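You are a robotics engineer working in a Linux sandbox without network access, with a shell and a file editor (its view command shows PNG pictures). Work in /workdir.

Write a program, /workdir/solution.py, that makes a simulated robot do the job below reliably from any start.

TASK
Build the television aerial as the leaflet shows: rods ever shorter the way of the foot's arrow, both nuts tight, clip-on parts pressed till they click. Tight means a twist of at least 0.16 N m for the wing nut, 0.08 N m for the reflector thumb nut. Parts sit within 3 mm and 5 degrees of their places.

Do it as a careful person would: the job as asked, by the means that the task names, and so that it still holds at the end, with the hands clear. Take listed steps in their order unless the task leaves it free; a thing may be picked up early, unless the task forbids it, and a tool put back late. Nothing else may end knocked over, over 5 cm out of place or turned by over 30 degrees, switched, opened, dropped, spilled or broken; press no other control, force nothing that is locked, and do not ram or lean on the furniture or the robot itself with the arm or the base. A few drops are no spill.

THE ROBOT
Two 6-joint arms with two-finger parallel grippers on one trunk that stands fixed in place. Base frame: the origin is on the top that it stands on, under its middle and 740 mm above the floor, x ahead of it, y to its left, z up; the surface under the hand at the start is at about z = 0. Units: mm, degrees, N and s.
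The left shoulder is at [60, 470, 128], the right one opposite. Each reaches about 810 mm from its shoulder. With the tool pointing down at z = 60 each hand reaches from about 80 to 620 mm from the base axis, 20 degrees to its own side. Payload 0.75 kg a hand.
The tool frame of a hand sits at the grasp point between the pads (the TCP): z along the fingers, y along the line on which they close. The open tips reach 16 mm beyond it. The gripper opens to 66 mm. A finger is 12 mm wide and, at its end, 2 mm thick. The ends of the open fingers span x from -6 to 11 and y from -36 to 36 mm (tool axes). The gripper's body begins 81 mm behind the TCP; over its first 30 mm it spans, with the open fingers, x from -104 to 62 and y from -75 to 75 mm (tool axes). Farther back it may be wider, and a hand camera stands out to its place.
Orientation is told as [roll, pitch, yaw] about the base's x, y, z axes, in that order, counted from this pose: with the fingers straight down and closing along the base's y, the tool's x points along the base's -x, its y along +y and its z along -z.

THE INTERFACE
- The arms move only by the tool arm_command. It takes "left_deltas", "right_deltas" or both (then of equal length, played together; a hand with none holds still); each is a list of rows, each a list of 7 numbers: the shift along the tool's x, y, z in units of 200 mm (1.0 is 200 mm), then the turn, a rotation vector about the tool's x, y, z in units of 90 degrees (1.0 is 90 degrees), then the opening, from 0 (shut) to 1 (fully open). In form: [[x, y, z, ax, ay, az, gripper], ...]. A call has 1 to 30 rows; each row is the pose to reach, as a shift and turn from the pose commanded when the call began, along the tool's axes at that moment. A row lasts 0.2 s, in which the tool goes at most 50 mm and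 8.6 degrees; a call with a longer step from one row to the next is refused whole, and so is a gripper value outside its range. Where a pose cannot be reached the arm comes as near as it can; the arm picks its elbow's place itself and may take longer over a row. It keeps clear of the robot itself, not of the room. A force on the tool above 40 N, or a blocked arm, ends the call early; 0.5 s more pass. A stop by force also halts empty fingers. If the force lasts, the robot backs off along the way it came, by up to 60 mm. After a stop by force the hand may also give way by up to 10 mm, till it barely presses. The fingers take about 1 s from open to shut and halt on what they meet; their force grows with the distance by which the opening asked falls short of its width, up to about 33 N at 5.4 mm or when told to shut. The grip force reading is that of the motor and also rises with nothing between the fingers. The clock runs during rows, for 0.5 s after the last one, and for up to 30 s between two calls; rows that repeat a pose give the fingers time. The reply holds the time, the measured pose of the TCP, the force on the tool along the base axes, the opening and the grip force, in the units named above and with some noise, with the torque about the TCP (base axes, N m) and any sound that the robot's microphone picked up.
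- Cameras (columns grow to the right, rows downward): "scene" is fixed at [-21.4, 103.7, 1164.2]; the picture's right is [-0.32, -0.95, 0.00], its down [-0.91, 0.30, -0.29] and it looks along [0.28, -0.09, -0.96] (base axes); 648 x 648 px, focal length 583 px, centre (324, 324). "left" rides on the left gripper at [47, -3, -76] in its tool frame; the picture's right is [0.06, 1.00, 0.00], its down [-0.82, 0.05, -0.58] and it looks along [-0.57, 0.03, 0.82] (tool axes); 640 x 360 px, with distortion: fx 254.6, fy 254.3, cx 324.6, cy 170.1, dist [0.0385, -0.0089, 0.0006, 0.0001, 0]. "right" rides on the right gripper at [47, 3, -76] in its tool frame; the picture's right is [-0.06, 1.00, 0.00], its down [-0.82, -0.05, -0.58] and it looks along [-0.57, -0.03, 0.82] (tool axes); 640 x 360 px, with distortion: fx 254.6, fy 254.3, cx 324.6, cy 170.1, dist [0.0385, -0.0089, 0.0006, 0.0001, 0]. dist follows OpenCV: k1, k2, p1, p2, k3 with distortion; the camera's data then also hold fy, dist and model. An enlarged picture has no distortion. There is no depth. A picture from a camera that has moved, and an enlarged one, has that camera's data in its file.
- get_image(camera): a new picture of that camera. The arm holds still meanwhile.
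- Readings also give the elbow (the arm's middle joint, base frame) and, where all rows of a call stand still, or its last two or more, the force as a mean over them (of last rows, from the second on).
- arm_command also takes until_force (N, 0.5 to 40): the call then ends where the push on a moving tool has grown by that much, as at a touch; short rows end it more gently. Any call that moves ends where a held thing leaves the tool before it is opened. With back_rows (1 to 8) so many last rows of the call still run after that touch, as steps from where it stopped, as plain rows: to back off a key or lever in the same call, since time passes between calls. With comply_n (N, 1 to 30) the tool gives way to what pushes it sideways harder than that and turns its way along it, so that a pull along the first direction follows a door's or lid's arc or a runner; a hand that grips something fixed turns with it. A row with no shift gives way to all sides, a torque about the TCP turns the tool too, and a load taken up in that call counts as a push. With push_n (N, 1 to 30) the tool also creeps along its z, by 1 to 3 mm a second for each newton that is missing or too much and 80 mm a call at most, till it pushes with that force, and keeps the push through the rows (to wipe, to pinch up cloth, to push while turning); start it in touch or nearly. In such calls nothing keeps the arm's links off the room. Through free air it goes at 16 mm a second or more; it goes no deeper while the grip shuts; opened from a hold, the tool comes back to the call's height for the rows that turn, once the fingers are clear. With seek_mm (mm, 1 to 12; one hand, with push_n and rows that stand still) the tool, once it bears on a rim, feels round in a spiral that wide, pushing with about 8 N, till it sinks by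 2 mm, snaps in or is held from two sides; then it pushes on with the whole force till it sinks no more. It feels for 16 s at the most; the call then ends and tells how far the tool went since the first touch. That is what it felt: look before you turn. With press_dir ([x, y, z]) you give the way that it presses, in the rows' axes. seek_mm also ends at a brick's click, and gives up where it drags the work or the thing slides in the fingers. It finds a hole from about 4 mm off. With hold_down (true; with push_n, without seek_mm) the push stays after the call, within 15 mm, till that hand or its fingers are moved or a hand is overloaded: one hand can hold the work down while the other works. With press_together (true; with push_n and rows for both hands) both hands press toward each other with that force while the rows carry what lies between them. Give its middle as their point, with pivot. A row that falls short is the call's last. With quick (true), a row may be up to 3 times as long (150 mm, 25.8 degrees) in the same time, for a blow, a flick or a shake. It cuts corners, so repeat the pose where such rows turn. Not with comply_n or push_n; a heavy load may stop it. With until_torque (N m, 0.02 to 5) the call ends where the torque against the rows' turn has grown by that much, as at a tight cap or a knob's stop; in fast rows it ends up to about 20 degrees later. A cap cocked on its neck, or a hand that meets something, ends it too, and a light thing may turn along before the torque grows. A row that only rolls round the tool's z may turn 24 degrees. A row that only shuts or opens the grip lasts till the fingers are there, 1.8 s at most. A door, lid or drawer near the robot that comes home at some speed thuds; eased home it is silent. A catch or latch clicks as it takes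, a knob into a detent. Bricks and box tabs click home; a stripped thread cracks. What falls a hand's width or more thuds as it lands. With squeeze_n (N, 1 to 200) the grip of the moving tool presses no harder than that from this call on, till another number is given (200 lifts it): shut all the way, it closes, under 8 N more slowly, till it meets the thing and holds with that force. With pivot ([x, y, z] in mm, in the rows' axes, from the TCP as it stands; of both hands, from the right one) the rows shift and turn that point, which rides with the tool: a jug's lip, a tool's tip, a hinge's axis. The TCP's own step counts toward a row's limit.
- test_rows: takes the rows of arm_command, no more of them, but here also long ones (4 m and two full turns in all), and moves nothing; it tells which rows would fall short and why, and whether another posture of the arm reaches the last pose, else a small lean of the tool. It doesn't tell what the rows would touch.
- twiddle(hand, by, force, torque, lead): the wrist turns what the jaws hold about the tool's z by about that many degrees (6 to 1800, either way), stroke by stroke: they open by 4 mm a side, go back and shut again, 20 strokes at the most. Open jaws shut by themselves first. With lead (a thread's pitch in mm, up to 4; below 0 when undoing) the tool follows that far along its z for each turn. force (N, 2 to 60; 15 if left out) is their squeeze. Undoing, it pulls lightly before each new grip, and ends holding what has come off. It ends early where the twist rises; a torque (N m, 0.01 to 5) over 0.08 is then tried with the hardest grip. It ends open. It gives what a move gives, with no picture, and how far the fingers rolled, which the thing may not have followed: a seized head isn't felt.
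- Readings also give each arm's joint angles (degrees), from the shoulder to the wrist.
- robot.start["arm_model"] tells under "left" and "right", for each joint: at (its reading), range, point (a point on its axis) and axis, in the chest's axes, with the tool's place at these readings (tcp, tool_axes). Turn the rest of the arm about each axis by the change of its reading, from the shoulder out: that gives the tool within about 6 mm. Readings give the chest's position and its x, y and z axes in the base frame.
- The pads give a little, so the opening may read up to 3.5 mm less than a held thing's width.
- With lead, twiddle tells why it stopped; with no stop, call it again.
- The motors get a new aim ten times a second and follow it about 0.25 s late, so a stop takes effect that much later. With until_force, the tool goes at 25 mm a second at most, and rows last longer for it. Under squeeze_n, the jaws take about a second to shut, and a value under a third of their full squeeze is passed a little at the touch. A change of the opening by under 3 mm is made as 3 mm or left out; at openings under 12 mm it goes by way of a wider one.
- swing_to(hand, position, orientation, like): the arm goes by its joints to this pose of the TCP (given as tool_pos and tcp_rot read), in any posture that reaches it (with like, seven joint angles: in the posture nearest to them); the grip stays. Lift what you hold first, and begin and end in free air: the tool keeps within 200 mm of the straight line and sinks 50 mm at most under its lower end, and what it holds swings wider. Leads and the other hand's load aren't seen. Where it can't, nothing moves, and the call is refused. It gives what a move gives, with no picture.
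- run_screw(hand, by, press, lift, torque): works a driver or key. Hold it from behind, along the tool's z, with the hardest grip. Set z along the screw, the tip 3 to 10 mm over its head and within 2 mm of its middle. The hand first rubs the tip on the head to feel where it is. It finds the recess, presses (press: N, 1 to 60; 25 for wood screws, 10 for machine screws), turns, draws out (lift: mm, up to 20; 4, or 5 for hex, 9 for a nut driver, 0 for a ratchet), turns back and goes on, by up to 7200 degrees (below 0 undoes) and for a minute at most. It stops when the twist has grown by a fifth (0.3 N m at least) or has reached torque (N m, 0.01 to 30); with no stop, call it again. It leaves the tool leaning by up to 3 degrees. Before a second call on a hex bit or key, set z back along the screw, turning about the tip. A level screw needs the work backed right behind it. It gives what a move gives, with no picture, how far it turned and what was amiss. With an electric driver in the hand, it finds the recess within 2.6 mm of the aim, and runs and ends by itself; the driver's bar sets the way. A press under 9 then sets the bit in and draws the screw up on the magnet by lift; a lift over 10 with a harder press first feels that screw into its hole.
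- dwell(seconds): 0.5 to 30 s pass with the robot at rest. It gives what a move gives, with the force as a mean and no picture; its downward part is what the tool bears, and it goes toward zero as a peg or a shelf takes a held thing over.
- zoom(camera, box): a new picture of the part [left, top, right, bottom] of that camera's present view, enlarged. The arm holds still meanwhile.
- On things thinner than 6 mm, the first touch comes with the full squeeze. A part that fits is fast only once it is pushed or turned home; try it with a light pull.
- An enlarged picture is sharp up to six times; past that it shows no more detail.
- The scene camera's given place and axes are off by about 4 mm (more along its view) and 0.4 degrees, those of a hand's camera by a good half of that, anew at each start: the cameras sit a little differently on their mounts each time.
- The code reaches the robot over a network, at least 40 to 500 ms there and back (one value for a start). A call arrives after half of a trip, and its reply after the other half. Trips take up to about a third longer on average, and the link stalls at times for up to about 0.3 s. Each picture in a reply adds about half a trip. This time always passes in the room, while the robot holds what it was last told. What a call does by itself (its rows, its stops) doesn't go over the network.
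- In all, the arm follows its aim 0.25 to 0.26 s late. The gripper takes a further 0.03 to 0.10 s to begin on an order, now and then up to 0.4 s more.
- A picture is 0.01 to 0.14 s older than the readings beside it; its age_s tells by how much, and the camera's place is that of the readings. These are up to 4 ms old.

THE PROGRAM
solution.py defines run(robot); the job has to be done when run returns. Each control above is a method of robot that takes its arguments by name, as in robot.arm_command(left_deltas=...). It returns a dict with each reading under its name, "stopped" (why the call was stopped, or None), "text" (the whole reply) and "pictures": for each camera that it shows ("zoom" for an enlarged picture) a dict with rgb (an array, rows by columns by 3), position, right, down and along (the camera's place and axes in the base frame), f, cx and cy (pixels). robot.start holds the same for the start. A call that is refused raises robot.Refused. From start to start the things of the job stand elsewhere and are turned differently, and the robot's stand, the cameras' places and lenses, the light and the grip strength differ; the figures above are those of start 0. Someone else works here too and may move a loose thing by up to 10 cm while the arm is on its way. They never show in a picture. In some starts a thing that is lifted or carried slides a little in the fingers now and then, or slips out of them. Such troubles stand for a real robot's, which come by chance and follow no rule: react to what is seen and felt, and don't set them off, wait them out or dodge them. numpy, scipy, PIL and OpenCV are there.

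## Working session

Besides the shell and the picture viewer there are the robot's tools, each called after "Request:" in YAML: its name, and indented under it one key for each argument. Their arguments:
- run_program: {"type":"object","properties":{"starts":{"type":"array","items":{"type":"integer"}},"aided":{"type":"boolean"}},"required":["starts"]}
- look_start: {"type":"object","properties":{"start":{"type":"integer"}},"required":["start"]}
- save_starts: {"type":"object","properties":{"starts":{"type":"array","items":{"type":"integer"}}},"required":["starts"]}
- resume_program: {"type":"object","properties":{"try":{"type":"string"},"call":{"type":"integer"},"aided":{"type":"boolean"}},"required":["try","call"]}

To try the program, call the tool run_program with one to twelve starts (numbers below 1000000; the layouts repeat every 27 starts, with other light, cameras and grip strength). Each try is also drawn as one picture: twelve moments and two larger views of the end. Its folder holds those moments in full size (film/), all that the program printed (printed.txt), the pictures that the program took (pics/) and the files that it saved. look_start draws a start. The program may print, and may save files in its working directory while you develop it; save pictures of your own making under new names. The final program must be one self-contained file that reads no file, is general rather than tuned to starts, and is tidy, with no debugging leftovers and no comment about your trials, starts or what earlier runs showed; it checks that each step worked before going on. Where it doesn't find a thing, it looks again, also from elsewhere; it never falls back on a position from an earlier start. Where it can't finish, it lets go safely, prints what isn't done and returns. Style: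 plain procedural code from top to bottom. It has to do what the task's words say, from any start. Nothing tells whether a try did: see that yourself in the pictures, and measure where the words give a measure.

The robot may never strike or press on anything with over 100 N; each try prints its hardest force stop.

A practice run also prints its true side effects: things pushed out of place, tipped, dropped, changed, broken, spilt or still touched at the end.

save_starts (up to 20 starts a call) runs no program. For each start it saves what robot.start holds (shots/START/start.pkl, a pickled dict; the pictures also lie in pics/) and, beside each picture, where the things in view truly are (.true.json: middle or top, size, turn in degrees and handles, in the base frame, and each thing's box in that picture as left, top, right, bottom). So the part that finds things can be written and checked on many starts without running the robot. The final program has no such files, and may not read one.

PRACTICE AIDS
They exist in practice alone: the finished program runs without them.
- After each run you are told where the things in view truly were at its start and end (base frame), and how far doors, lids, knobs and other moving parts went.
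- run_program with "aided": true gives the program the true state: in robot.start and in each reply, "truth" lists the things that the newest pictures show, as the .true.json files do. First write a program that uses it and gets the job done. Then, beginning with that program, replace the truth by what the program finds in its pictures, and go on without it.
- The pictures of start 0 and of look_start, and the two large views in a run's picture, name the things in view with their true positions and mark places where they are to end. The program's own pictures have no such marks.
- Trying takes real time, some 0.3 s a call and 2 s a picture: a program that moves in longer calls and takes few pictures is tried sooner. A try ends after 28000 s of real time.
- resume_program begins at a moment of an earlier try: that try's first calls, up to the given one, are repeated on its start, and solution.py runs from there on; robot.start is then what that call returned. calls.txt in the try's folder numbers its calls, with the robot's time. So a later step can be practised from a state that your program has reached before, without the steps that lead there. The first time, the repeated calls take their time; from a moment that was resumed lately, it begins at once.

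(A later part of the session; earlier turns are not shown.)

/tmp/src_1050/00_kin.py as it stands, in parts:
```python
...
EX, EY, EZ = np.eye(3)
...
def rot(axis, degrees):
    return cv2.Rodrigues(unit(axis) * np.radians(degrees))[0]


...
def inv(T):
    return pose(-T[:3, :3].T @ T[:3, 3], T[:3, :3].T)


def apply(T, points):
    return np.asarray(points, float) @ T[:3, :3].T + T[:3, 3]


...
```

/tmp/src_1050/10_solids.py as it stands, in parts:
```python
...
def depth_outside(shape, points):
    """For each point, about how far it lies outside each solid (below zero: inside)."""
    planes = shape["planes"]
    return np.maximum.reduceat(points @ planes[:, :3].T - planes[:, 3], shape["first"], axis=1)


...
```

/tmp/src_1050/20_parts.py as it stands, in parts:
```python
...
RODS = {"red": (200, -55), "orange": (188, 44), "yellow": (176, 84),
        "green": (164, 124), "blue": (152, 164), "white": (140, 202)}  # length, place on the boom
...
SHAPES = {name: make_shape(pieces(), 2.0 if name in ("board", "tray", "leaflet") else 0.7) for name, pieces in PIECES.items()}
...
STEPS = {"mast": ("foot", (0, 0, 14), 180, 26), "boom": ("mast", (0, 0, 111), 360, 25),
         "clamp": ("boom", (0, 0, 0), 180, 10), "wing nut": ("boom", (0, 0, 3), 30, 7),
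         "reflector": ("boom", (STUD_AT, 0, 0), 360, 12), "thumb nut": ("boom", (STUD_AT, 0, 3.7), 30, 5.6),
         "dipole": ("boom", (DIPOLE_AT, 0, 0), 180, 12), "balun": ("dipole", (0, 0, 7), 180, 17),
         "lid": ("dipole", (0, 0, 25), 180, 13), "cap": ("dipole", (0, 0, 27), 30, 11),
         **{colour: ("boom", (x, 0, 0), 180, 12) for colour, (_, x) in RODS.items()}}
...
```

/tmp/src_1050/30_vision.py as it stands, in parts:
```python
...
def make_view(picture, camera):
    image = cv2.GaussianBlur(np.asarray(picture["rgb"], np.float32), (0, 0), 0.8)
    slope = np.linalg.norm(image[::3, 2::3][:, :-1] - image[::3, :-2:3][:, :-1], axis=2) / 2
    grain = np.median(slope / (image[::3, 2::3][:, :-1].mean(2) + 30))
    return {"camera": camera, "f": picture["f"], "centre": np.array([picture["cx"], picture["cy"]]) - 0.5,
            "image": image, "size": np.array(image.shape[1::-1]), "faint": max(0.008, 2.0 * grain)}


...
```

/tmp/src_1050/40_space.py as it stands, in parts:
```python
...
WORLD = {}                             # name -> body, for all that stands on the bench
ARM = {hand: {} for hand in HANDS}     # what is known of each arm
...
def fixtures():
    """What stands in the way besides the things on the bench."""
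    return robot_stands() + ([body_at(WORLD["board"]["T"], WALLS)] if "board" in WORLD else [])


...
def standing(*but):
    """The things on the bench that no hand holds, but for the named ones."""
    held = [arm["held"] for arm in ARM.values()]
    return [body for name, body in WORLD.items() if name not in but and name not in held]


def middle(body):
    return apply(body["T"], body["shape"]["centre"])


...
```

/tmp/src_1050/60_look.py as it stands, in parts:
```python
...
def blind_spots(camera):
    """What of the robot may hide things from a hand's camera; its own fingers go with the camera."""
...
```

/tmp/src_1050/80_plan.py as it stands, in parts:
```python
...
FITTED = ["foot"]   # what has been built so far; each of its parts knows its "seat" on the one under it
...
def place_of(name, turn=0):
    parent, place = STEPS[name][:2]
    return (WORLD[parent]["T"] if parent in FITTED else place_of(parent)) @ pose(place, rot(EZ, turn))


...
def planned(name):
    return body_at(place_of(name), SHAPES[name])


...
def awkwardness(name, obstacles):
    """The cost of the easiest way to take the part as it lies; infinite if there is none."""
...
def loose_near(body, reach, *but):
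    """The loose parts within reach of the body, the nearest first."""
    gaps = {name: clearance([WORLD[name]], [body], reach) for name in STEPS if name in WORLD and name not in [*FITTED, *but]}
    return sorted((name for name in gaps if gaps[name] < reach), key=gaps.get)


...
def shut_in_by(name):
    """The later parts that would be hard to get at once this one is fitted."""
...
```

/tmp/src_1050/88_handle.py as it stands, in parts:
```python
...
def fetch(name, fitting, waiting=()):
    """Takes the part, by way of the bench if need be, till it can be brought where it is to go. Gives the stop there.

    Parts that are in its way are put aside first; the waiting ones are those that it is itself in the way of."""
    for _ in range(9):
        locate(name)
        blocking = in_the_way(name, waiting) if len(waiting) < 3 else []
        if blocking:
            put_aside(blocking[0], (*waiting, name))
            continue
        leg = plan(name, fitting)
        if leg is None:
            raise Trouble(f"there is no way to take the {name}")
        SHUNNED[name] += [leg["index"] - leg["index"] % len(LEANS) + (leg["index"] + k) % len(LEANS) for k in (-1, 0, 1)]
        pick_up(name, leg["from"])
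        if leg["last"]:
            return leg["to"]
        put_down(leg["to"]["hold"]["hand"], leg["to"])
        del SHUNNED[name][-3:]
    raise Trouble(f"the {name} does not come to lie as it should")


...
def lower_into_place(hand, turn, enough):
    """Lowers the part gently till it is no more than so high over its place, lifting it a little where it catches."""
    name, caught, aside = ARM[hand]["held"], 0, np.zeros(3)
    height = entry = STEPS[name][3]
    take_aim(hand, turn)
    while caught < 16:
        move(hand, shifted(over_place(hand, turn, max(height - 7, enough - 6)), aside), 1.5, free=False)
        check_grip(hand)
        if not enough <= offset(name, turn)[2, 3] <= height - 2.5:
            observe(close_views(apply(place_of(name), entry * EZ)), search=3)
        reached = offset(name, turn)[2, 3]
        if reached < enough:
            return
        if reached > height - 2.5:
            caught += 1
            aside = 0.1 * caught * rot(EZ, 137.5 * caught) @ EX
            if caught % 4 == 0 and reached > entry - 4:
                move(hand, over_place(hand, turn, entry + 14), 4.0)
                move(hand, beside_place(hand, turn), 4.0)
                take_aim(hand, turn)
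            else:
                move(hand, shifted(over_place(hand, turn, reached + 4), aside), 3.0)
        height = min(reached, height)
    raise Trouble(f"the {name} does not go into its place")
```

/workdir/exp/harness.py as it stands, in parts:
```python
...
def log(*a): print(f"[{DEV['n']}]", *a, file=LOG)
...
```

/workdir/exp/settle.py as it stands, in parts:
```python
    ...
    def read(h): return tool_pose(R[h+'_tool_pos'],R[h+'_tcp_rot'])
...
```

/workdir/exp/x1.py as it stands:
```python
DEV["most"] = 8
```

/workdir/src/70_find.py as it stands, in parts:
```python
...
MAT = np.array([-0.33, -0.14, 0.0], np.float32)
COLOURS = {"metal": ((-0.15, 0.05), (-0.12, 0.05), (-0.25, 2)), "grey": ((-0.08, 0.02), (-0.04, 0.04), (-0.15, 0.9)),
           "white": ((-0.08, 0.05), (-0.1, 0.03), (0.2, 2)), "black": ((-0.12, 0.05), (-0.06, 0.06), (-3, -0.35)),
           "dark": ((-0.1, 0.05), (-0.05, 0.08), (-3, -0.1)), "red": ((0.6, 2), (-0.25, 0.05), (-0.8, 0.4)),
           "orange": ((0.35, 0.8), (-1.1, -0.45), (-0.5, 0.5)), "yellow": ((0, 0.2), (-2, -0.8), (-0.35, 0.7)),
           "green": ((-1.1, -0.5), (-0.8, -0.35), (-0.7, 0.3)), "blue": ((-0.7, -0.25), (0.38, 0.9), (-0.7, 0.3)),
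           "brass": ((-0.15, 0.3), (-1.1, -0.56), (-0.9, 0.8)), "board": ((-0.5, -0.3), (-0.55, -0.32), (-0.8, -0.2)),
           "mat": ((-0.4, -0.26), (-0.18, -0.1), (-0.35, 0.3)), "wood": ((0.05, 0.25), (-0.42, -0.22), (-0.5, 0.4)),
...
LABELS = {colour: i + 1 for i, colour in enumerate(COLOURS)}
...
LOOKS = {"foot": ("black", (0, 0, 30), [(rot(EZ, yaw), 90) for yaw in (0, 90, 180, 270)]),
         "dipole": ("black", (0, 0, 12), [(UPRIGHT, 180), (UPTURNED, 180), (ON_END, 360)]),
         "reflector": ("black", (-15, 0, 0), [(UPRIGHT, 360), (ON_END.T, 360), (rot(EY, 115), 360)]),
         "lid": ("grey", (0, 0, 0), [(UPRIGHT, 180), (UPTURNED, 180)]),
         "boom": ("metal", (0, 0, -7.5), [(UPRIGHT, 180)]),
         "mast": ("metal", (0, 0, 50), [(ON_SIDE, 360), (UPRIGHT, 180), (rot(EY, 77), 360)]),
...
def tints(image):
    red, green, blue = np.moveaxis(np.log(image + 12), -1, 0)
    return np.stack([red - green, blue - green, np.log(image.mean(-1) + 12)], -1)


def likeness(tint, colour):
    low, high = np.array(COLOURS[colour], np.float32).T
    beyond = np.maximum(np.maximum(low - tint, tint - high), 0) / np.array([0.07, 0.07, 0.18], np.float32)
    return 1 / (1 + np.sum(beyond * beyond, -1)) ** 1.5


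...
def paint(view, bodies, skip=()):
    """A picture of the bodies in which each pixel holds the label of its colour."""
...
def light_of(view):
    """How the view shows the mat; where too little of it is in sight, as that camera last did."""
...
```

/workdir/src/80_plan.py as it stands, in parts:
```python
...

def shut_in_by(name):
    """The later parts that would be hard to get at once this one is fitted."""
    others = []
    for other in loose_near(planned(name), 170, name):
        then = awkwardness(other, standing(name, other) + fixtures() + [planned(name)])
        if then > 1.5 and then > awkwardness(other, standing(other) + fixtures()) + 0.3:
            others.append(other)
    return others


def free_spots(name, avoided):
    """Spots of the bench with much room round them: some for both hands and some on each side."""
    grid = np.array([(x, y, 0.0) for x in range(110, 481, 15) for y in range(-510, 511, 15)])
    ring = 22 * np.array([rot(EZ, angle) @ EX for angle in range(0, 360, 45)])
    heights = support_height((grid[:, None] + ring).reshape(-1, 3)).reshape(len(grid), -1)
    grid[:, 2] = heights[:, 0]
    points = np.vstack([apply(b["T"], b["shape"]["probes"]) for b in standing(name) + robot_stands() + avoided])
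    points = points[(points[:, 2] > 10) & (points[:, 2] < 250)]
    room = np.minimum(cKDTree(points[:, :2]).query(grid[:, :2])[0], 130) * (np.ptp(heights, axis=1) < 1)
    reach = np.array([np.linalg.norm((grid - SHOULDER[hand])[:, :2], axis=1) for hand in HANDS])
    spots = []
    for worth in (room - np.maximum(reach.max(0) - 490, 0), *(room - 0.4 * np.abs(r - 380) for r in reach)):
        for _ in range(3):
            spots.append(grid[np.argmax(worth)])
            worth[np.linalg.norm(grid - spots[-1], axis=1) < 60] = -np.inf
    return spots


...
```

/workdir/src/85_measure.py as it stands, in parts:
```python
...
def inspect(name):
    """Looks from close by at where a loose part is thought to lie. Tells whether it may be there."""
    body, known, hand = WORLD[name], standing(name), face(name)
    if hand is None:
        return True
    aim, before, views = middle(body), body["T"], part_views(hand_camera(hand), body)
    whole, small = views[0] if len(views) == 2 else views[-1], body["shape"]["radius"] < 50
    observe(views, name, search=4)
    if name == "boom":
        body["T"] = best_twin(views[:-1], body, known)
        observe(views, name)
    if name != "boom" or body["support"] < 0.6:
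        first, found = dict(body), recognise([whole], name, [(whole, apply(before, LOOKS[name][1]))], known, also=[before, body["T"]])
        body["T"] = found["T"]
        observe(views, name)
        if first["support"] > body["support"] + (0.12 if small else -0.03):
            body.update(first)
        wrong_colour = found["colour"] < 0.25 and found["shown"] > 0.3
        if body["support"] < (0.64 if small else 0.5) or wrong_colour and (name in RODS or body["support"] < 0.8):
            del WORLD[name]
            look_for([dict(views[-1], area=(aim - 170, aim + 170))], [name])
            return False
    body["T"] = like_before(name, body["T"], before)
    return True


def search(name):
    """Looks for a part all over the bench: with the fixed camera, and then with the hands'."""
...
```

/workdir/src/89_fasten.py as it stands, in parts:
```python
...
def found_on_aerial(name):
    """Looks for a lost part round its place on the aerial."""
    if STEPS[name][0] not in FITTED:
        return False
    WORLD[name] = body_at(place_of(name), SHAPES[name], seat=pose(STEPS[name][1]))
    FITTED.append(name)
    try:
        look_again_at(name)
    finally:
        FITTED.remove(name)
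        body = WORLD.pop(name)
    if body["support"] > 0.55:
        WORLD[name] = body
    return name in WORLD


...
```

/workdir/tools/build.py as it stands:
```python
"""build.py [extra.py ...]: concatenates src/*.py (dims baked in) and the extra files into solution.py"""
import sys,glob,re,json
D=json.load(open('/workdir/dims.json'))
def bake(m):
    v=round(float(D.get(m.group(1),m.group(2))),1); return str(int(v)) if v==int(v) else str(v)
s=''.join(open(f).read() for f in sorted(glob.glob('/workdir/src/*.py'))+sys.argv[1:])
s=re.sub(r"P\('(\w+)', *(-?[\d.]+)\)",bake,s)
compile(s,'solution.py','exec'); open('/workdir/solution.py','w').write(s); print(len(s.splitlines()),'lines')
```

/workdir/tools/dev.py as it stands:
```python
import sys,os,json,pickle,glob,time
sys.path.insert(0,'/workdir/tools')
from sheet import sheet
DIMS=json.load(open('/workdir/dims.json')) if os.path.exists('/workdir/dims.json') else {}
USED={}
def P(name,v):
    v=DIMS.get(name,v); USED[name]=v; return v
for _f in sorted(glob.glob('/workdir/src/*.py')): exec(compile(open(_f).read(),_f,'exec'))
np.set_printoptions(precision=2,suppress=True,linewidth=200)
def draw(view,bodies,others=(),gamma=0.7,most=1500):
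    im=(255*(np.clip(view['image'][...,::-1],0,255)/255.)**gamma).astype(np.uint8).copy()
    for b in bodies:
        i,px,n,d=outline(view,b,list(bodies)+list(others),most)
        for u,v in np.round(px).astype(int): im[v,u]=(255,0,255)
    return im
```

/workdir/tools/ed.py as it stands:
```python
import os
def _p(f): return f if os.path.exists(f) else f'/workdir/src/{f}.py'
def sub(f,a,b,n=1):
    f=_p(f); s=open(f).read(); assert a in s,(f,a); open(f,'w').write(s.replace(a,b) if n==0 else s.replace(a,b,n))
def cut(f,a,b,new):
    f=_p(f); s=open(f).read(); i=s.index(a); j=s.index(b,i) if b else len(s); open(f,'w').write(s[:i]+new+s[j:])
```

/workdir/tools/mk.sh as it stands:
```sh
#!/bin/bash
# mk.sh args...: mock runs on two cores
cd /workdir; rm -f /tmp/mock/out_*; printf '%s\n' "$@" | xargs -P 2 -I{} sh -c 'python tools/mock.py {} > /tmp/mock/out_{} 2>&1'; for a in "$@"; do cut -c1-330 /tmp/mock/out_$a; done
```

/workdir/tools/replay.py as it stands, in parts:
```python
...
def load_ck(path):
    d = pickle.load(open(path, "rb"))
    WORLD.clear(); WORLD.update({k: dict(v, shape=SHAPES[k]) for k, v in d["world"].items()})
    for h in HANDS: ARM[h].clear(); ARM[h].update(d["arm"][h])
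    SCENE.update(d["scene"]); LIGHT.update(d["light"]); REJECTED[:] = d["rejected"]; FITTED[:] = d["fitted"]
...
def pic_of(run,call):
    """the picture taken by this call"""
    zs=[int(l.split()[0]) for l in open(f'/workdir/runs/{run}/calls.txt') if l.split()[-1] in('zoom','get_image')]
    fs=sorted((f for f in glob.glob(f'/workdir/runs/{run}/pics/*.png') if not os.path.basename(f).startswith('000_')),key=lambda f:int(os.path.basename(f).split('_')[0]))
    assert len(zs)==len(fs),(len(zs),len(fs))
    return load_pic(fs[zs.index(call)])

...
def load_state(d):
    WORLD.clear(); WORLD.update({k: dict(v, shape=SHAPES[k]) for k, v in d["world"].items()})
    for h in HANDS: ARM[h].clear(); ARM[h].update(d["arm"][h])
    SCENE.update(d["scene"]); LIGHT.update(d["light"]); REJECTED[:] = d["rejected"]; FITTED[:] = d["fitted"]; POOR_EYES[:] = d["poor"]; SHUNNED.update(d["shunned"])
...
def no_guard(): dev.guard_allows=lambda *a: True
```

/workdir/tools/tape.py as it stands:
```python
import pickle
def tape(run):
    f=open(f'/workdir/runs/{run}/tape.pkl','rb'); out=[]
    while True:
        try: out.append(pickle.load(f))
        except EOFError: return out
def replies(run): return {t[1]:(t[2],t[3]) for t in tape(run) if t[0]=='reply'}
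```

```bash
cd /workdir; cat > tools/stats.py <<'E'
import sys,re,glob,collections
S=collections.defaultdict(list)
for f in sorted(sum((glob.glob(f'/workdir/runs/{r}_*/log.txt') for r in sys.argv[1:]),[])):
    step=None; on=False
    for l in open(f):
        if '> do_step' in l: step=re.search(r'do_step (.*) \d',l).group(1); step='rod' if step in('red','orange','yellow','green','blue','white') else step
        if '> lower_into_place' in l: on=True; n=0; continue
        if on and 'observe' in l: n+=1
        if on and re.search(r'\] [<>] ',l): on=False; S[step].append(n)
for k,v in S.items(): print(k,sorted(collections.Counter(v).items()))
E
python tools/stats.py 042 043
```

```text
mast [(2, 20), (3, 2), (4, 1), (5, 1)]
boom [(2, 23), (8, 1)]
clamp [(2, 21), (3, 3)]
wing nut [(2, 20), (4, 1), (5, 1), (8, 1)]
reflector [(2, 19), (3, 2), (4, 1)]
thumb nut [(2, 17), (4, 1)]
dipole [(2, 17), (3, 1)]
balun [(2, 5), (3, 7), (4, 2), (6, 1), (7, 1), (9, 1), (14, 1)]
lid [(2, 15), (3, 3)]
cap [(2, 10), (3, 8)]
rod [(2, 101), (3, 6)]
```

```bash
cd /workdir; python - <<'E'
import sys; sys.path.insert(0,'tools')
from ed import *
sub('88_handle','''    name, caught, aside = ARM[hand]["held"], 0, np.zeros(3)
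''','''    name, caught, aside, drift = ARM[hand]["held"], 0, np.zeros(3), np.zeros(3)
''')
sub('88_handle','''            aside = 0.1 * caught * rot(EZ, 137.5 * caught) @ EX
''','''            miss = (WORLD[name]["T"] - place_of(name))[:3, 3] * [1, 1, 0]
            drift = np.clip(drift + 0.4 * (miss - aside - drift), -1.2, 1.2)
            aside = 0.08 * caught * rot(EZ, 137.5 * caught) @ EX - drift
''')
cut('80_plan','def shut_in_by','def free_spots','''def shut_in_by(name):
    """The later parts that would be hard to get at once this one is fitted."""
    others, lasting = [], standing(*(n for n in STEPS if n not in FITTED)) + fixtures()
    for other in loose_near(planned(name), 170, name):
        then = awkwardness(other, lasting + [planned(name)])
        if then > 1.2 and then > awkwardness(other, lasting) + 0.3:
            others.append(other)
    return others


''')
sub('88_handle','''        if leg is None:
            raise''','''        if leg is None:
            del WORLD[name]
            raise''')
sub('89_fasten','''    if body["support"] > 0.55:
        WORLD[name] = body''','''    points = apply(body["T"], body["shape"]["probes"])
    if body["support"] > 0.6 and all(depth_outside(SHAPES[n], apply(inv(WORLD[n]["T"]), points)).min() > -2 for n in FITTED):
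        WORLD[name] = body''')
E
grep -n "WORLD\[name\]\|WORLD\[other\]" src/90_job.py src/88_handle.py | head -30
```

```text
src/88_handle.py:20:    hold, body, opening = stop["hold"], WORLD[name], stop["opening"]
src/88_handle.py:75:    WORLD[name]["T"] = stop["T"]
src/88_handle.py:91:            del WORLD[name]
src/88_handle.py:119:            WORLD[name]["T"] = laid_down(WORLD[name]["T"], SHAPES[name], middle(WORLD[name]) + EZ)
src/88_handle.py:130:    return inv(place_of(name, turn)) @ WORLD[name]["T"]
src/88_handle.py:155:    station(OTHER[hand], apply(place_of(name), entry * EZ), [WORLD[name], WORLD[parent]], coming)
src/88_handle.py:163:        before, aim = ARM[hand]["grip"], (apply(place_of(name), entry * EZ) + apply(WORLD[name]["T"], (entry - 14) * EZ)) / 2
src/88_handle.py:189:            miss = (WORLD[name]["T"] - place_of(name))[:3, 3] * [1, 1, 0]
```

```bash
cd /workdir; python - <<'E'
import sys; sys.path.insert(0,'tools')
from ed import *
sub('88_handle','''            del WORLD[name]
            raise''','''            WORLD[name].pop("seat", None)
            raise''')
sub('80_plan','if then > 1.2 and','if then > 1.5 and')
E
cat tools/mock.py | head -120; tools/mk.sh 16 3 7 18 2>&1 | tail
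```

```text
"""mock.py N[:seed] ...: kinematic run of the whole job on a surveyed world (seed: scatter some parts)"""
import sys, os, glob, json, pickle, time
os.environ["OMP_NUM_THREADS"]="1"
DIMS=json.load(open('/workdir/dims.json'))
def P(n,v): return DIMS.get(n,v)
os.makedirs('/tmp/mock',exist_ok=True); os.chdir('/tmp/mock')
for f in sorted(glob.glob('/workdir/src/*.py')): exec(compile(open(f).read(),f,'exec'))
class Fake:
    Refused=KeyError
    def __init__(s): s.start=pickle.load(open('/workdir/shots/1/start.pkl','rb'))
HITS={}
def play(hand, commands, **o):
    a=ARM[hand]; who=sys._getframe(2).f_code.co_name; DEV['n']+=1+len(commands)//30
    if who in('follow','swivel'):
        qs=sys._getframe(2).f_locals['postures']; path=[a['q']]
        for q in qs: path+=list(joint_line(hand,path[-1],q,12))
        top=[f.name for f in __import__('traceback').extract_stack()]
        for q in path[1::1 if who=='follow' else 3]:
            mine=arm_at(hand,q); things={n:b for n,b in WORLD.items() if n!=a['held']}
            things.update({f'fix{i}':b for i,b in enumerate(fixtures()) if b['shape'] is not ARM_BASE}); things.update({f'other{i}':b for i,b in enumerate(others_arm(hand))})
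            close=a['among'] and ('turn_nut' in top or 'lower_into_place' in top or 'put_down' in top or 'pick_up' in top or 'press_home' in top)
            if clearance(mine[:5] if close else mine,list(things.values()),0)<-1.5:
                for n,b in things.items():
                    c=clearance(mine[:5] if close else mine,[b],0)
                    if c<-1.7 and not('turn_nut' in top and 'nut' in n) and not('press_home' in top and n==FITTED[-1]):
                        k=(hand,a['held'],n,[t for t in top if t in('pick_up','put_down','let_go','station','face','turn_nut','lower_into_place','watch','rest','press_home')][-1:][0]); HITS[k]=min(HITS.get(k,0),round(float(c),1))
        a['q']=a['goal']
    a['sent']=commands[-1]
    a['width']=a['opening'] or (14 if 'turn_nut' in [f.name for f in __import__('traceback').extract_stack()] else a['hold']['width']-1.5)
    update_pose(hand)
    if who=='press' and 'snap' not in RIG['heard']: RIG['heard']+='snap'
    if who=='swivel': a['torque']=-a['T'][:3,2]*(0.5 if seat_height(FITTED[-1])<0.01 and a['opening']==0 else 0)
def observe(views,loose=None,search=0):
    for b in WORLD.values(): b.update(matched=1,seen=0,support=1)
    return 1
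def hand_view(camera,aim=None,size=None): DEV['n']+=1; return dict(camera=camera)
def recognise(views,name,spots,known,reach=10,also=()): return dict(score=1,T=also[0],colour=1,shown=1,support=1)
def best_twin(views,body,known): return body['T']
def guard_allows(hand,T,back): return clearance(finger_bodies(T,30)+[body_at(T,PALM)],robot_stands(),15)>=15
def regain_command(hand): ARM[hand]['known']=True
def take_stock():
    for h in HANDS: rest(h)
def best_start(name,views,starts,mm,degrees): WORLD[name]['T']=WORLD[STEPS[name][0]]['T']@WORLD[name]['seat']
def survey():
    for h in HANDS: ARM[h].update(q=REST.copy(),goal=REST.copy(),sent=command_for(h,REST)); update_pose(h)
_o,_r=observe,recognise
exec(compile(open('/workdir/exp/harness.py').read(),'harness','exec'))
observe,recognise=_o,_r
def checkpoint(l): pass
def keep(x): pass
SCENE["T"]=np.eye(4)
def offset(name,turn): return _offset(name,turn)
settle=_settle
def scatter(seed):
    dice=np.random.default_rng(seed); by=WORLD['board']['T'][1,3]
    for name in dice.choice(list(STEPS),4,replace=False):
        rests=[r for r,_ in LOOKS[name][2]]; 
        for _ in range(300):
            R=rot(EZ,dice.uniform(0,360))@(rests[0] if dice.random()<.6 or name=='reflector' else rests[dice.integers(len(rests))])
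            at=np.array([dice.uniform(130,490),dice.uniform(-480,480)+by-30,0]) if dice.random()<.5 else middle(WORLD[name])+dice.uniform(-100,100,3)*[1,1,0]
            T=pose(at-R@SHAPES[name]['centre'],R); T[2,3]+=support_height(at[None])[0]-lowest(body_at(T,SHAPES[name]))
            if clearance([body_at(shifted(T,.8*EZ),SHAPES[name])],standing(name)+fixtures(),1)>0 and clearance([body_at(T,SHAPES[name])],standing(name,'board','tray')+fixtures(),3)>2.9 and at[0]<505:
                WORLD[name]['T']=T; log('scattered',name,middle(WORLD[name]),R[2]); break
def load_world(n):
    WORLD.clear(); FITTED[:]=['foot']; HITS.clear(); connect(Fake())
    for v in SHUNNED.values(): v.clear()
    cks=sorted(f for f in glob.glob('/workdir/runs/0*/ck_survey.pkl') if int(f.split('start')[1].split('/')[0])%27==n and int(f.split('/')[-2][:3])>=22)
    if cks:
        d=pickle.load(open(cks[-1],'rb')); W={k:v['T'] for k,v in d['world'].items()}; A={h:{k:d['arm'][h][k] for k in('model','mount')} for h in HANDS}
    else: W,A,_,_=pickle.load(open(f'/workdir/worlds/world{n}.pkl','rb'))
    for k,T in W.items(): WORLD[k]=body_at(T,SHAPES[k])
    for h in HANDS: ARM[h].update(A[h])
    for k in STEPS:
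        if k in WORLD and k in ('cap','thumb nut','wing nut','clamp','lid','balun'): WORLD[k]['T']=laid_down(WORLD[k]['T'],SHAPES[k],middle(WORLD[k])+EZ)
if __name__=='__main__':
  for arg in sys.argv[1:]:
    n,*seed=map(int,arg.split(':')); LOG=open(f'log{arg}.txt','w',buffering=1); DEV.clear(); DEV.update(n=0,most=3); t=time.time()
    print('---',arg,flush=True); load_world(n)
    if seed and seed[0]: scatter(seed[0])
    elif seed: WORLD['boom']['T']=WORLD['boom']['T']@pose(-7.5*EZ,rot(EX,180))@pose(7.5*EZ)
    try:
        survey(); WORLD['foot']['group']='aerial'; build()
        for h in HANDS: rest(h)
    except KeyboardInterrupt: print('given up after',FITTED[-1])
    text=open(f'log{arg}.txt').read()
    print(f"calls {DEV['n']} cpu {time.time()-t:.0f} picks {text.count('> pick_up')} aside {[l.split()[3] for l in text.splitlines() if '> put_aside' in l]} nowhere {[l.split()[2] for l in text.splitlines() if 'NOWHERE' in l]} explored {text.count('< explored_route [')} hits {HITS}",flush=True)
--- 16
calls 889 cpu 75 picks 24 aside ['white', 'green', 'orange'] nowhere [] explored 1 hits {}
--- 3
calls 919 cpu 96 picks 25 aside ['yellow', 'green', 'blue', 'white'] nowhere [] explored 1 hits {}
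--- 7
calls 874 cpu 84 picks 23 aside ['green', 'yellow', 'blue', 'white'] nowhere [] explored 0 hits {}
--- 18
calls 687 cpu 49 picks 17 aside [] nowhere [] explored 0 hits {}
```

```bash
cd /workdir; timeout 570 tools/mk.sh 0 1 2 4 5 6 8 9 10 11 12 13 2>&1 | tail -30
```

```text
--- 0
calls 776 cpu 71 picks 20 aside [] nowhere [] explored 2 hits {}
--- 1
calls 743 cpu 63 picks 19 aside [] nowhere [] explored 0 hits {}
--- 2
calls 766 cpu 75 picks 20 aside [] nowhere [] explored 2 hits {}
--- 4
calls 766 cpu 64 picks 20 aside [] nowhere [] explored 2 hits {}
--- 5
calls 856 cpu 73 picks 23 aside ['green', 'white'] nowhere [] explored 0 hits {}
--- 6
calls 765 cpu 63 picks 21 aside [] nowhere [] explored 0 hits {}
--- 8
calls 840 cpu 79 picks 23 aside [] nowhere [] explored 0 hits {}
--- 9
calls 791 cpu 71 picks 21 aside [] nowhere [] explored 2 hits {}
--- 10
[641] yellow: there is no way to take the yellow
[647] yellow: there is no way to take the yellow
[652] yellow: there is no way to take the yellow
[657] yellow: there is no way to take the yellow
given up after orange
calls 657 cpu 70 picks 17 aside [] nowhere [] explored 0 hits {}
--- 11
calls 885 cpu 90 picks 25 aside [] nowhere [] explored 5 hits {}
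--- 12
calls 800 cpu 74 picks 22 aside [] nowhere [] explored 0 hits {}
--- 13
calls 778 cpu 70 picks 21 aside [] nowhere [] explored 0 hits {}
```

```bash
cd /workdir; grep -E "do_step|plan|aside" /tmp/mock/log10.txt | tail -12 | cut -c1-200; grep -E "put_aside|yellow" runs/042_start10/log.txt | grep -v observe | cut -c1-200 | head; cat > /tmp/t4.py <<'E'
import sys; sys.path.insert(0,'/workdir/tools')
from replay import *
no_guard()
load_ck("/workdir/runs/042_start10/ck_survey.pkl")
for k,b in WORLD.items(): print(k, middle(b).round(), b["T"][2,:3].round(2), round(b.get("score",0),2))
E
python /tmp/t4.py
```

```text
[636] > do_step yellow 0
[641] > plan yellow True
[641] < do_step TROUBLE there is no way to take the yellow
[641] > do_step yellow 1
[647] > plan yellow True
[647] < do_step TROUBLE there is no way to take the yellow
[647] > do_step yellow 2
[652] > plan yellow True
[652] < do_step TROUBLE there is no way to take the yellow
[652] > do_step yellow 3
[657] > plan yellow True
[657] < do_step TROUBLE there is no way to take the yellow
[2328] > do_step yellow 0
[2328] > inspect yellow
[2334]   recognise yellow {'score': 1.02, 'support': 0.94, 'colour': 0.42, 'shown': 1.0} off [3.9 0.6]
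[2334] > plan yellow True
[2334] > pick_up yellow right w14/26 at [ 386. -406.   20.] lean 0 up 1.0 out 40 q45
[2359]   offset yellow [0.31 0.28 4.06] [ 0.13 -0.15 -0.13]
[2359]   offset yellow [0.31 0.28 4.06] [ 0.13 -0.15 -0.13]
[2360]   offset yellow [0.41 0.43 0.77] [0.23 0.05 0.16]
[2364]   offset yellow [0.26 0.25 0.72] [ 0.7  -0.04  0.08]
[2364] > press right yellow
board [344.  24.  10.] [ 0. -0.  1.] 0
tray [ 308. -560.    4.] [-0. -0.  1.] 0
leaflet [614.  44. 130.] [0. 0. 1.] 0
foot [370.  25.  28.] [ 0. -0.  1.] 1.14
dipole [366. 345.  26.] [-0.01  0.01  1.  ] 1.26
lid [341. 267.  12.] [-0.   -0.01  1.  ] 1.27
boom [ 140. -132.   17.] [0.02 0.07 1.  ] 1.1
mast [180. 337.  17.] [0.03 1.   0.02] 1.09
red [ 386. -336.   22.] [-0.01  0.    1.  ] 1.2
orange [ 387. -231.   22.] [-0. -0.  1.] 1.19
yellow [ 388. -407.   18.] [-0. -0.  1.] 1.12
green [ 387. -301.   22.] [-0.01  0.    1.  ] 1.21
blue [ 386. -371.   22.] [-0.  0.  1.] 1.15
white [ 387. -266.   22.] [-0.01 -0.    1.  ] 1.28
balun [276. 239.  22.] [-0. -0.  1.] 1.13
wing nut [ 252. -347.   16.] [ 0.02  1.   -0.01] 1.28
thumb nut [ 233. -381.   16.] [-0.01 -0.01  1.  ] 1.22
cap [462. 250.  16.] [-0. -0.  1.] 1.14
reflector [314. 497.  58.] [-0. -0.  1.] 1.07
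clamp [ 232. -440.   11.] [ 0.2  -0.23  0.95] 1.2
```

```bash
cd /workdir; for n in red orange yellow green blue white balun cap lid; do echo -n "$n: "; grep -h "recognise $n" runs/03[6-9]*/log.txt runs/04[0-3]*/log.txt | grep -v "'shown': 0.[012]" | grep support | sed -E "s/.*'support': ([0-9.]+), 'colour': ([-0-9.]+).*/\1 \2/" | awk '$1>0.6{print $2}' | sort -n | head -12 | tr '\n' ' '; echo; done; grep -H "recognise yellow" runs/04[0-3]*/log.txt | grep "colour': 0.[0-5]" | cut -c1-150
```

```text
red: 0.62 0.64 0.68 0.74 0.74 0.74 0.74 0.74 0.75 0.76 0.76 0.76 
orange: 0.52 0.53 0.62 0.64 0.66 0.67 0.68 0.69 0.74 0.75 0.77 0.77 
yellow: 0.38 0.4 0.42 0.47 0.58 0.6 0.62 0.64 0.65 0.66 0.68 0.69 
green: 0.45 0.6 0.61 0.62 0.64 0.7 0.72 0.75 0.76 0.77 0.78 0.78 
blue: 0.55 0.57 0.61 0.63 0.64 0.65 0.67 0.68 0.68 0.68 0.68 0.71 
white: 0.64 0.68 0.73 0.75 0.76 0.77 0.77 0.78 0.78 0.78 0.79 0.79 
balun: 0.34 0.4 0.5 0.51 0.52 0.57 0.63 0.64 0.66 0.69 0.75 0.81 
cap: 0.8 0.87 0.88 0.88 0.88 0.88 0.89 0.89 0.9 0.9 0.9 0.9 
lid: 0.51 0.62 0.69 0.82 0.84 0.87 0.87 0.87 0.87 0.87 0.87 0.88 
runs/042_start10/log.txt:[2334]   recognise yellow {'score': 1.02, 'support': 0.94, 'colour': 0.42, 'shown': 1.0} off [3.9 0.6]
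runs/042_start3/log.txt:[1623]   recognise yellow {'score': 0.86, 'support': 0.62, 'colour': 0.47, 'shown': 1.0} off [12.6 91.3]
runs/042_start8/log.txt:[1208]   recognise yellow {'score': 0.96, 'support': 0.88, 'colour': 0.4, 'shown': 0.99} off [1.8 2.3]
runs/042_start9/log.txt:[1381]   recognise yellow {'score': 0.99, 'support': 0.8, 'colour': 0.58, 'shown': 1.0} off [4.8 4.2]
runs/043_start1/log.txt:[1169]   recognise yellow {'score': 0.91, 'support': 0.83, 'colour': 0.38, 'shown': 1.0} off [1.1 1.3]
```

```bash
cd /workdir; cat > /tmp/t5.py <<'E'
import sys,re; sys.path.insert(0,'/workdir/tools')
from replay import *
out={}
for run in sorted(os.path.basename(d) for d in glob.glob('/workdir/runs/04[23]_*')):
    T=tape(run); obs=[t for t in T if t[0]=='observe']
    lines=open(f'/workdir/runs/{run}/log.txt').read().splitlines()
    for l in lines:
        m=re.match(r"\[(\d+)\]\s+recognise (.*) \{.*'support': ([\d.]+)",l)
        if not m or float(m.group(3))<0.7 or m.group(2) not in (*RODS,'balun','lid','cap'): continue
        n,name=int(m.group(1)),m.group(2)
        ts=[t for t in obs if t[1]==n]
        t=ts[-1]; load_state(t[5]); call,c=t[2][-1]; cam=dict(c)
        v=dict(make_view(pic_of(run,call),cam),blind=blind_spots(cam)); b=WORLD[name]; col=LOOKS[name][0]
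        msk=cv2.erode(np.uint8(paint(v,[b])==LABELS[col]),np.ones((5,5)))>0
        if msk.sum()<30: continue
        tt=tints(v["image"][msk])-light_of(v)+MAT
        out.setdefault(name,[]).append((likeness(tt,col).mean(),run,n,np.median(tt,0),np.percentile(tt,15,0),np.percentile(tt,85,0),np.median(v["image"][msk],0)))
for k,v in out.items():
    v.sort(key=lambda x:x[0]); print(k,COLOURS[LOOKS[k][0]],len(v))
    for x in v[:5]: print("   %.2f"%x[0],*x[1:])
E
python /tmp/t5.py
```

```text
balun ((-0.5, -0.3), (-0.55, -0.32), (-0.8, -0.2)) 20
   0.26 042_start12 937 [-0.25 -0.24 -0.14] [-0.27 -0.27 -0.25] [-0.23 -0.23 -0.05] [80.23 98.58 76.02]
   0.33 043_start18 775 [-0.26 -0.27 -0.08] [-0.28 -0.29 -0.18] [-0.25 -0.26  0.01] [ 89.15 107.    75.81]
   0.42 043_start19 881 [-0.27 -0.27 -0.15] [-0.28 -0.29 -0.24] [-0.25 -0.25 -0.07] [ 99.69 124.74  90.9 ]
   0.49 042_start8 913 [-0.28 -0.28 -0.12] [-0.31 -0.32 -0.27] [-0.25 -0.24  0.02] [ 76.04 100.63  75.  ]
   0.60 043_start7 733 [-0.28 -0.29 -0.15] [-0.29 -0.3  -0.23] [-0.26 -0.27 -0.12] [72.39 91.88 65.34]
lid ((-0.08, 0.02), (-0.04, 0.04), (-0.15, 0.9)) 26
   0.88 043_start40 1013 [-0.04 -0.    0.42] [-0.05 -0.01 -0.04] [-0.03  0.    0.46] [135.86 137.16 133.84]
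   0.88 042_start3 986 [-0.02 -0.    0.41] [-0.03 -0.01  0.05] [-0.02  0.    0.41] [214.21 206.54 198.28]
   0.90 043_start2 1070 [-0.03 -0.01  0.46] [-0.05 -0.02  0.06] [-0.03  0.    0.47] [162.01 165.06 173.87]
   0.92 042_start8 955 [-0.03 -0.    0.38] [-0.04 -0.01  0.34] [-0.03 -0.    0.43] [162.36 161.12 163.71]
   0.93 043_start7 774 [-0.03  0.    0.36] [-0.04 -0.01  0.32] [-0.03  0.    0.4 ] [135.66 130.75 130.6 ]
cap ((0.6, 2), (-0.25, 0.05), (-0.8, 0.4)) 24
   0.95 042_start5 986 [ 0.9  -0.11 -0.23] [ 0.76 -0.12 -0.83] [ 0.93 -0.08 -0.11] [123.02  43.08  40.57]
   0.95 043_start16 999 [ 0.89 -0.11 -0.19] [ 0.8  -0.13 -0.78] [ 0.92 -0.09 -0.14] [139.07  47.8   43.06]
   0.97 043_start14 1053 [ 0.9  -0.12 -0.1 ] [ 0.81 -0.13 -0.56] [ 0.94 -0.11 -0.05] [186.37  65.22  60.01]
   0.97 043_start2 1120 [ 0.91 -0.11 -0.15] [ 0.76 -0.12 -0.73] [ 0.94 -0.09 -0.09] [153.72  53.21  49.28]
   0.98 042_start17 2134 [ 0.91 -0.11 -0.14] [ 0.76 -0.12 -0.72] [ 0.93 -0.1  -0.09] [160.54  54.44  46.87]
red ((0.6, 2), (-0.25, 0.05), (-0.8, 0.4)) 32
   0.65 043_start16 1065 [ 0.66 -0.07  0.1 ] [ 0.06 -0.1  -0.69] [ 0.72 -0.03  0.16] [154.77  66.71  63.51]
   0.66 042_start11 1121 [ 0.7  -0.07  0.06] [ 0.08 -0.11 -0.84] [ 0.75 -0.04  0.08] [187.37  83.38  80.52]
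   0.82 042_start12 1189 [ 0.74 -0.08  0.07] [ 0.52 -0.14 -0.8 ] [ 0.75 -0.07  0.08] [219.59  92.32  85.68]
   0.83 042_start17 2232 [ 0.77 -0.09  0.14] [ 0.52 -0.14 -0.62] [ 0.79 -0.08  0.17] [193.96  80.    71.51]
   0.86 042_start8 1107 [ 0.77 -0.09  0.06] [ 0.53 -0.15 -0.73] [ 0.79 -0.08  0.07] [247.09 102.16  92.55]
orange ((0.35, 0.8), (-1.1, -0.45), (-0.5, 0.5)) 24
   0.39 042_start8 1158 [ 0.29 -0.4   0.19] [ 0.26 -0.46 -0.36] [ 0.4  -0.35  0.21] [242.93 175.15 118.28]
   0.43 042_start11 1167 [ 0.37 -0.38  0.15] [ 0.32 -0.61 -0.66] [ 0.51 -0.33  0.35] [174.63 125.63  88.49]
   0.59 043_start19 1145 [ 0.43 -0.53  0.22] [ 0.06 -0.58 -0.68] [ 0.46 -0.05  0.27] [220.22 135.77  70.57]
   0.61 043_start16 456 [ 0.42 -0.45  0.38] [ 0.08 -0.49 -0.52] [ 0.44 -0.09  0.41] [204.32 129.59  78.84]
   0.62 043_start18 1049 [ 0.49 -0.54  0.2 ] [ 0.05 -0.59 -0.77] [ 0.51 -0.04  0.24] [159.98  88.85  45.18]
yellow ((0, 0.2), (-2, -0.8), (-0.35, 0.7)) 29
   0.15 043_start1 1169 [ 0.01 -0.67  0.4 ] [ 0.   -0.69 -0.13] [ 0.07 -0.56  0.41] [251.52 229.47 107.89]
   0.20 042_start8 1208 [ 0.01 -0.59  0.22] [-0.02 -1.18 -0.67] [ 0.12 -0.54  0.32] [226.9  219.26 122.84]
   0.22 042_start10 2334 [-0.06 -0.71  0.32] [-0.07 -0.75  0.  ] [ 0.06 -0.4   0.33] [254.17 253.84 113.74]
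   0.49 042_start9 1381 [ 0.01 -0.72  0.29] [ 0.   -1.18 -0.37] [ 0.15 -0.63  0.31] [254.16 253.27 122.1 ]
   0.59 042_start4 1545 [ 0.1  -0.91  0.36] [-0.   -0.97 -0.6 ] [ 0.11 -0.14  0.38] [203.44 177.76  63.49]
green ((-1.1, -0.5), (-0.8, -0.35), (-0.7, 0.3)) 25
   0.36 042_start4 1592 [-0.45 -0.34 -0.1 ] [-0.59 -0.47 -0.99] [-0.36 -0.31  0.15] [ 78.74 103.73  78.35]
   0.55 042_start12 1331 [-0.55 -0.43 -0.01] [-0.58 -0.45 -1.  ] [-0.06 -0.06  0.06] [ 88.52 156.19  97.9 ]
   0.56 042_start10 2380 [-0.52 -0.41  0.01] [-0.55 -0.43 -0.89] [-0.06 -0.05  0.11] [112.87 190.51 116.38]
   0.58 043_start2 1362 [-0.55 -0.43  0.01] [-0.57 -0.45 -0.98] [-0.08 -0.11  0.04] [ 75.17 131.61  83.71]
   0.65 042_start15 1295 [-0.51 -0.41 -0.01] [-0.57 -0.49 -0.94] [-0.37 -0.36  0.06] [ 85.67 130.13  86.38]
blue ((-0.7, -0.25), (0.38, 0.9), (-0.7, 0.3)) 24
   0.54 042_start15 1340 [-0.31  0.44  0.04] [-0.33  0.01 -0.7 ] [-0.04  0.48  0.5 ] [ 66.46  90.1  148.08]
   0.55 042_start4 1636 [-0.24  0.36 -0.05] [-0.33  0.29 -0.87] [-0.15  0.39  0.22] [ 72.21  79.91 114.35]
   0.59 043_start40 1351 [-0.22  0.36  0.14] [-0.33  0.33 -0.82] [-0.2   0.4   0.19] [ 77.13  94.06 141.78]
   0.64 042_start10 2425 [-0.27  0.36  0.02] [-0.31  0.25 -0.76] [-0.16  0.41  0.14] [123.77 146.24 198.03]
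   0.64 043_start7 991 [-0.35  0.48  0.01] [-0.4   0.02 -0.48] [0.01 0.53 0.21] [ 66.59  98.47 162.24]
white ((-0.08, 0.05), (-0.1, 0.03), (0.2, 2)) 39
   0.60 042_start4 1682 [-0.02 -0.05  0.54] [-0.04 -0.08 -0.71] [-0.01 -0.05  0.61] [209.1  204.45 197.71]
   0.61 042_start3 1970 [-0.06 -0.04  0.38] [-0.08 -0.1  -0.23] [-0.04 -0.03  0.66] [191.34 180.63 164.78]
   0.68 043_start7 1059 [-0.01 -0.05  0.28] [-0.04 -0.06 -0.06] [ 0.   -0.04  0.65] [133.03 127.19 120.68]
   0.73 042_start11 1371 [ 0.   -0.05  0.58] [-0.02 -0.08 -0.35] [ 0.   -0.04  0.62] [225.88 228.28 226.16]
   0.78 043_start16 1608 [-0.01 -0.06  0.62] [-0.01 -0.11 -0.17] [ 0.   -0.06  0.67] [224.07 217.79 209.73]
```

```bash
cd /workdir; python - <<'E'
import sys; sys.path.insert(0,'tools')
from ed import *
sub('85_measure','''        wrong_colour = found["colour"] < 0.25 and found["shown"] > 0.3
        if body["support"] < (0.64 if small else 0.5) or wrong_colour and (name in RODS or body["support"] < 0.8):''','''        if body["support"] < (0.8 if found["colour"] < 0.25 < found["shown"] else 0.64 if small else 0.5):''')
sub('70_find','"orange": ((0.35, 0.8), (-1.1, -0.45), (-0.5, 0.5)), "yellow": ((0, 0.2), (-2, -0.8), (-0.35, 0.7))','"orange": ((0.33, 0.8), (-1.1, -0.43), (-0.5, 0.5)), "yellow": ((-0.03, 0.2), (-2, -0.68), (-0.35, 0.7))')
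sub('70_find','"board": ((-0.5, -0.3), (-0.55, -0.32), (-0.8, -0.2))','"board": ((-0.5, -0.28), (-0.55, -0.3), (-0.8, -0.17))')
E
timeout 570 tools/mk.sh 14 15 17 19 2>&1 | tail -30; python tools/build.py exp/harness.py exp/x1.py; rm -rf /tmp/src_1200; cp -r src /tmp/src_1200
```

```text
--- 14
calls 930 cpu 80 picks 26 aside ['white'] nowhere [] explored 1 hits {}
--- 15
calls 794 cpu 60 picks 21 aside ['dipole'] nowhere [] explored 0 hits {}
--- 17
[82] clamp: there is no way to take the clamp
[88] clamp: there is no way to take the clamp
[92] clamp: there is no way to take the clamp
[96] clamp: there is no way to take the clamp
given up after boom
calls 96 cpu 29 picks 2 aside [] nowhere [] explored 0 hits {}
--- 19
calls 798 cpu 74 picks 22 aside [] nowhere [] explored 0 hits {}
2814 lines
```

```bash
cd /workdir; sed -i 's/042_start10/043_start44/' /tmp/t4.py; python /tmp/t4.py | grep -E "clamp|wing"; grep -E "clamp" runs/043_start44/log.txt | grep -v "boom:" | cut -c1-200 | head -12
```

```text
clamp [ 59. -17.  12.] [-0.03  1.    0.02] 0.89
wing nut [ 183. -364.   15.] [-0.01  1.   -0.01] 1.04
[154] > do_step clamp 0
[154] > inspect clamp
[159]   observe Q0.42 2/42/9/6 right d[-0.17  0.75 -0.74]/0.2 clamp:0.42x106 moved [-11.29  -0.36  -0.8 ]/2.1
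[159]   recognise clamp {'score': 0.53, 'support': 0.04, 'colour': 0.88, 'shown': 1.0} off [14.2 86.8]
[159]   observe Q0.13 3/13/3/8 right d[-0.28 -0.28  0.42]/0.0 clamp:0.13x646 moved [ 0.25  3.55 -0.55]/9.6
[159] > search clamp
[183] > inspect clamp
[188]   observe Q0.85  right d[-0.79 -0.52  2.75]/0.4 clamp:0.85x542 moved [-1.17  3.04  1.19]/4.9
[188]   recognise clamp {'score': 1.19, 'support': 0.96, 'colour': 0.69, 'shown': 1.0} off [ 4.8 13.6]
[188]   observe Q0.87  right d[ 0.14  1.27 -3.27]/0.4 clamp:0.87x640 moved [ 1.21  0.15 -0.03]/0.4
[189] > plan clamp True
[190] > pick_up clamp right w22/34 at [  94. -180.    8.] lean 10 up 1.0 out 40 q41
```

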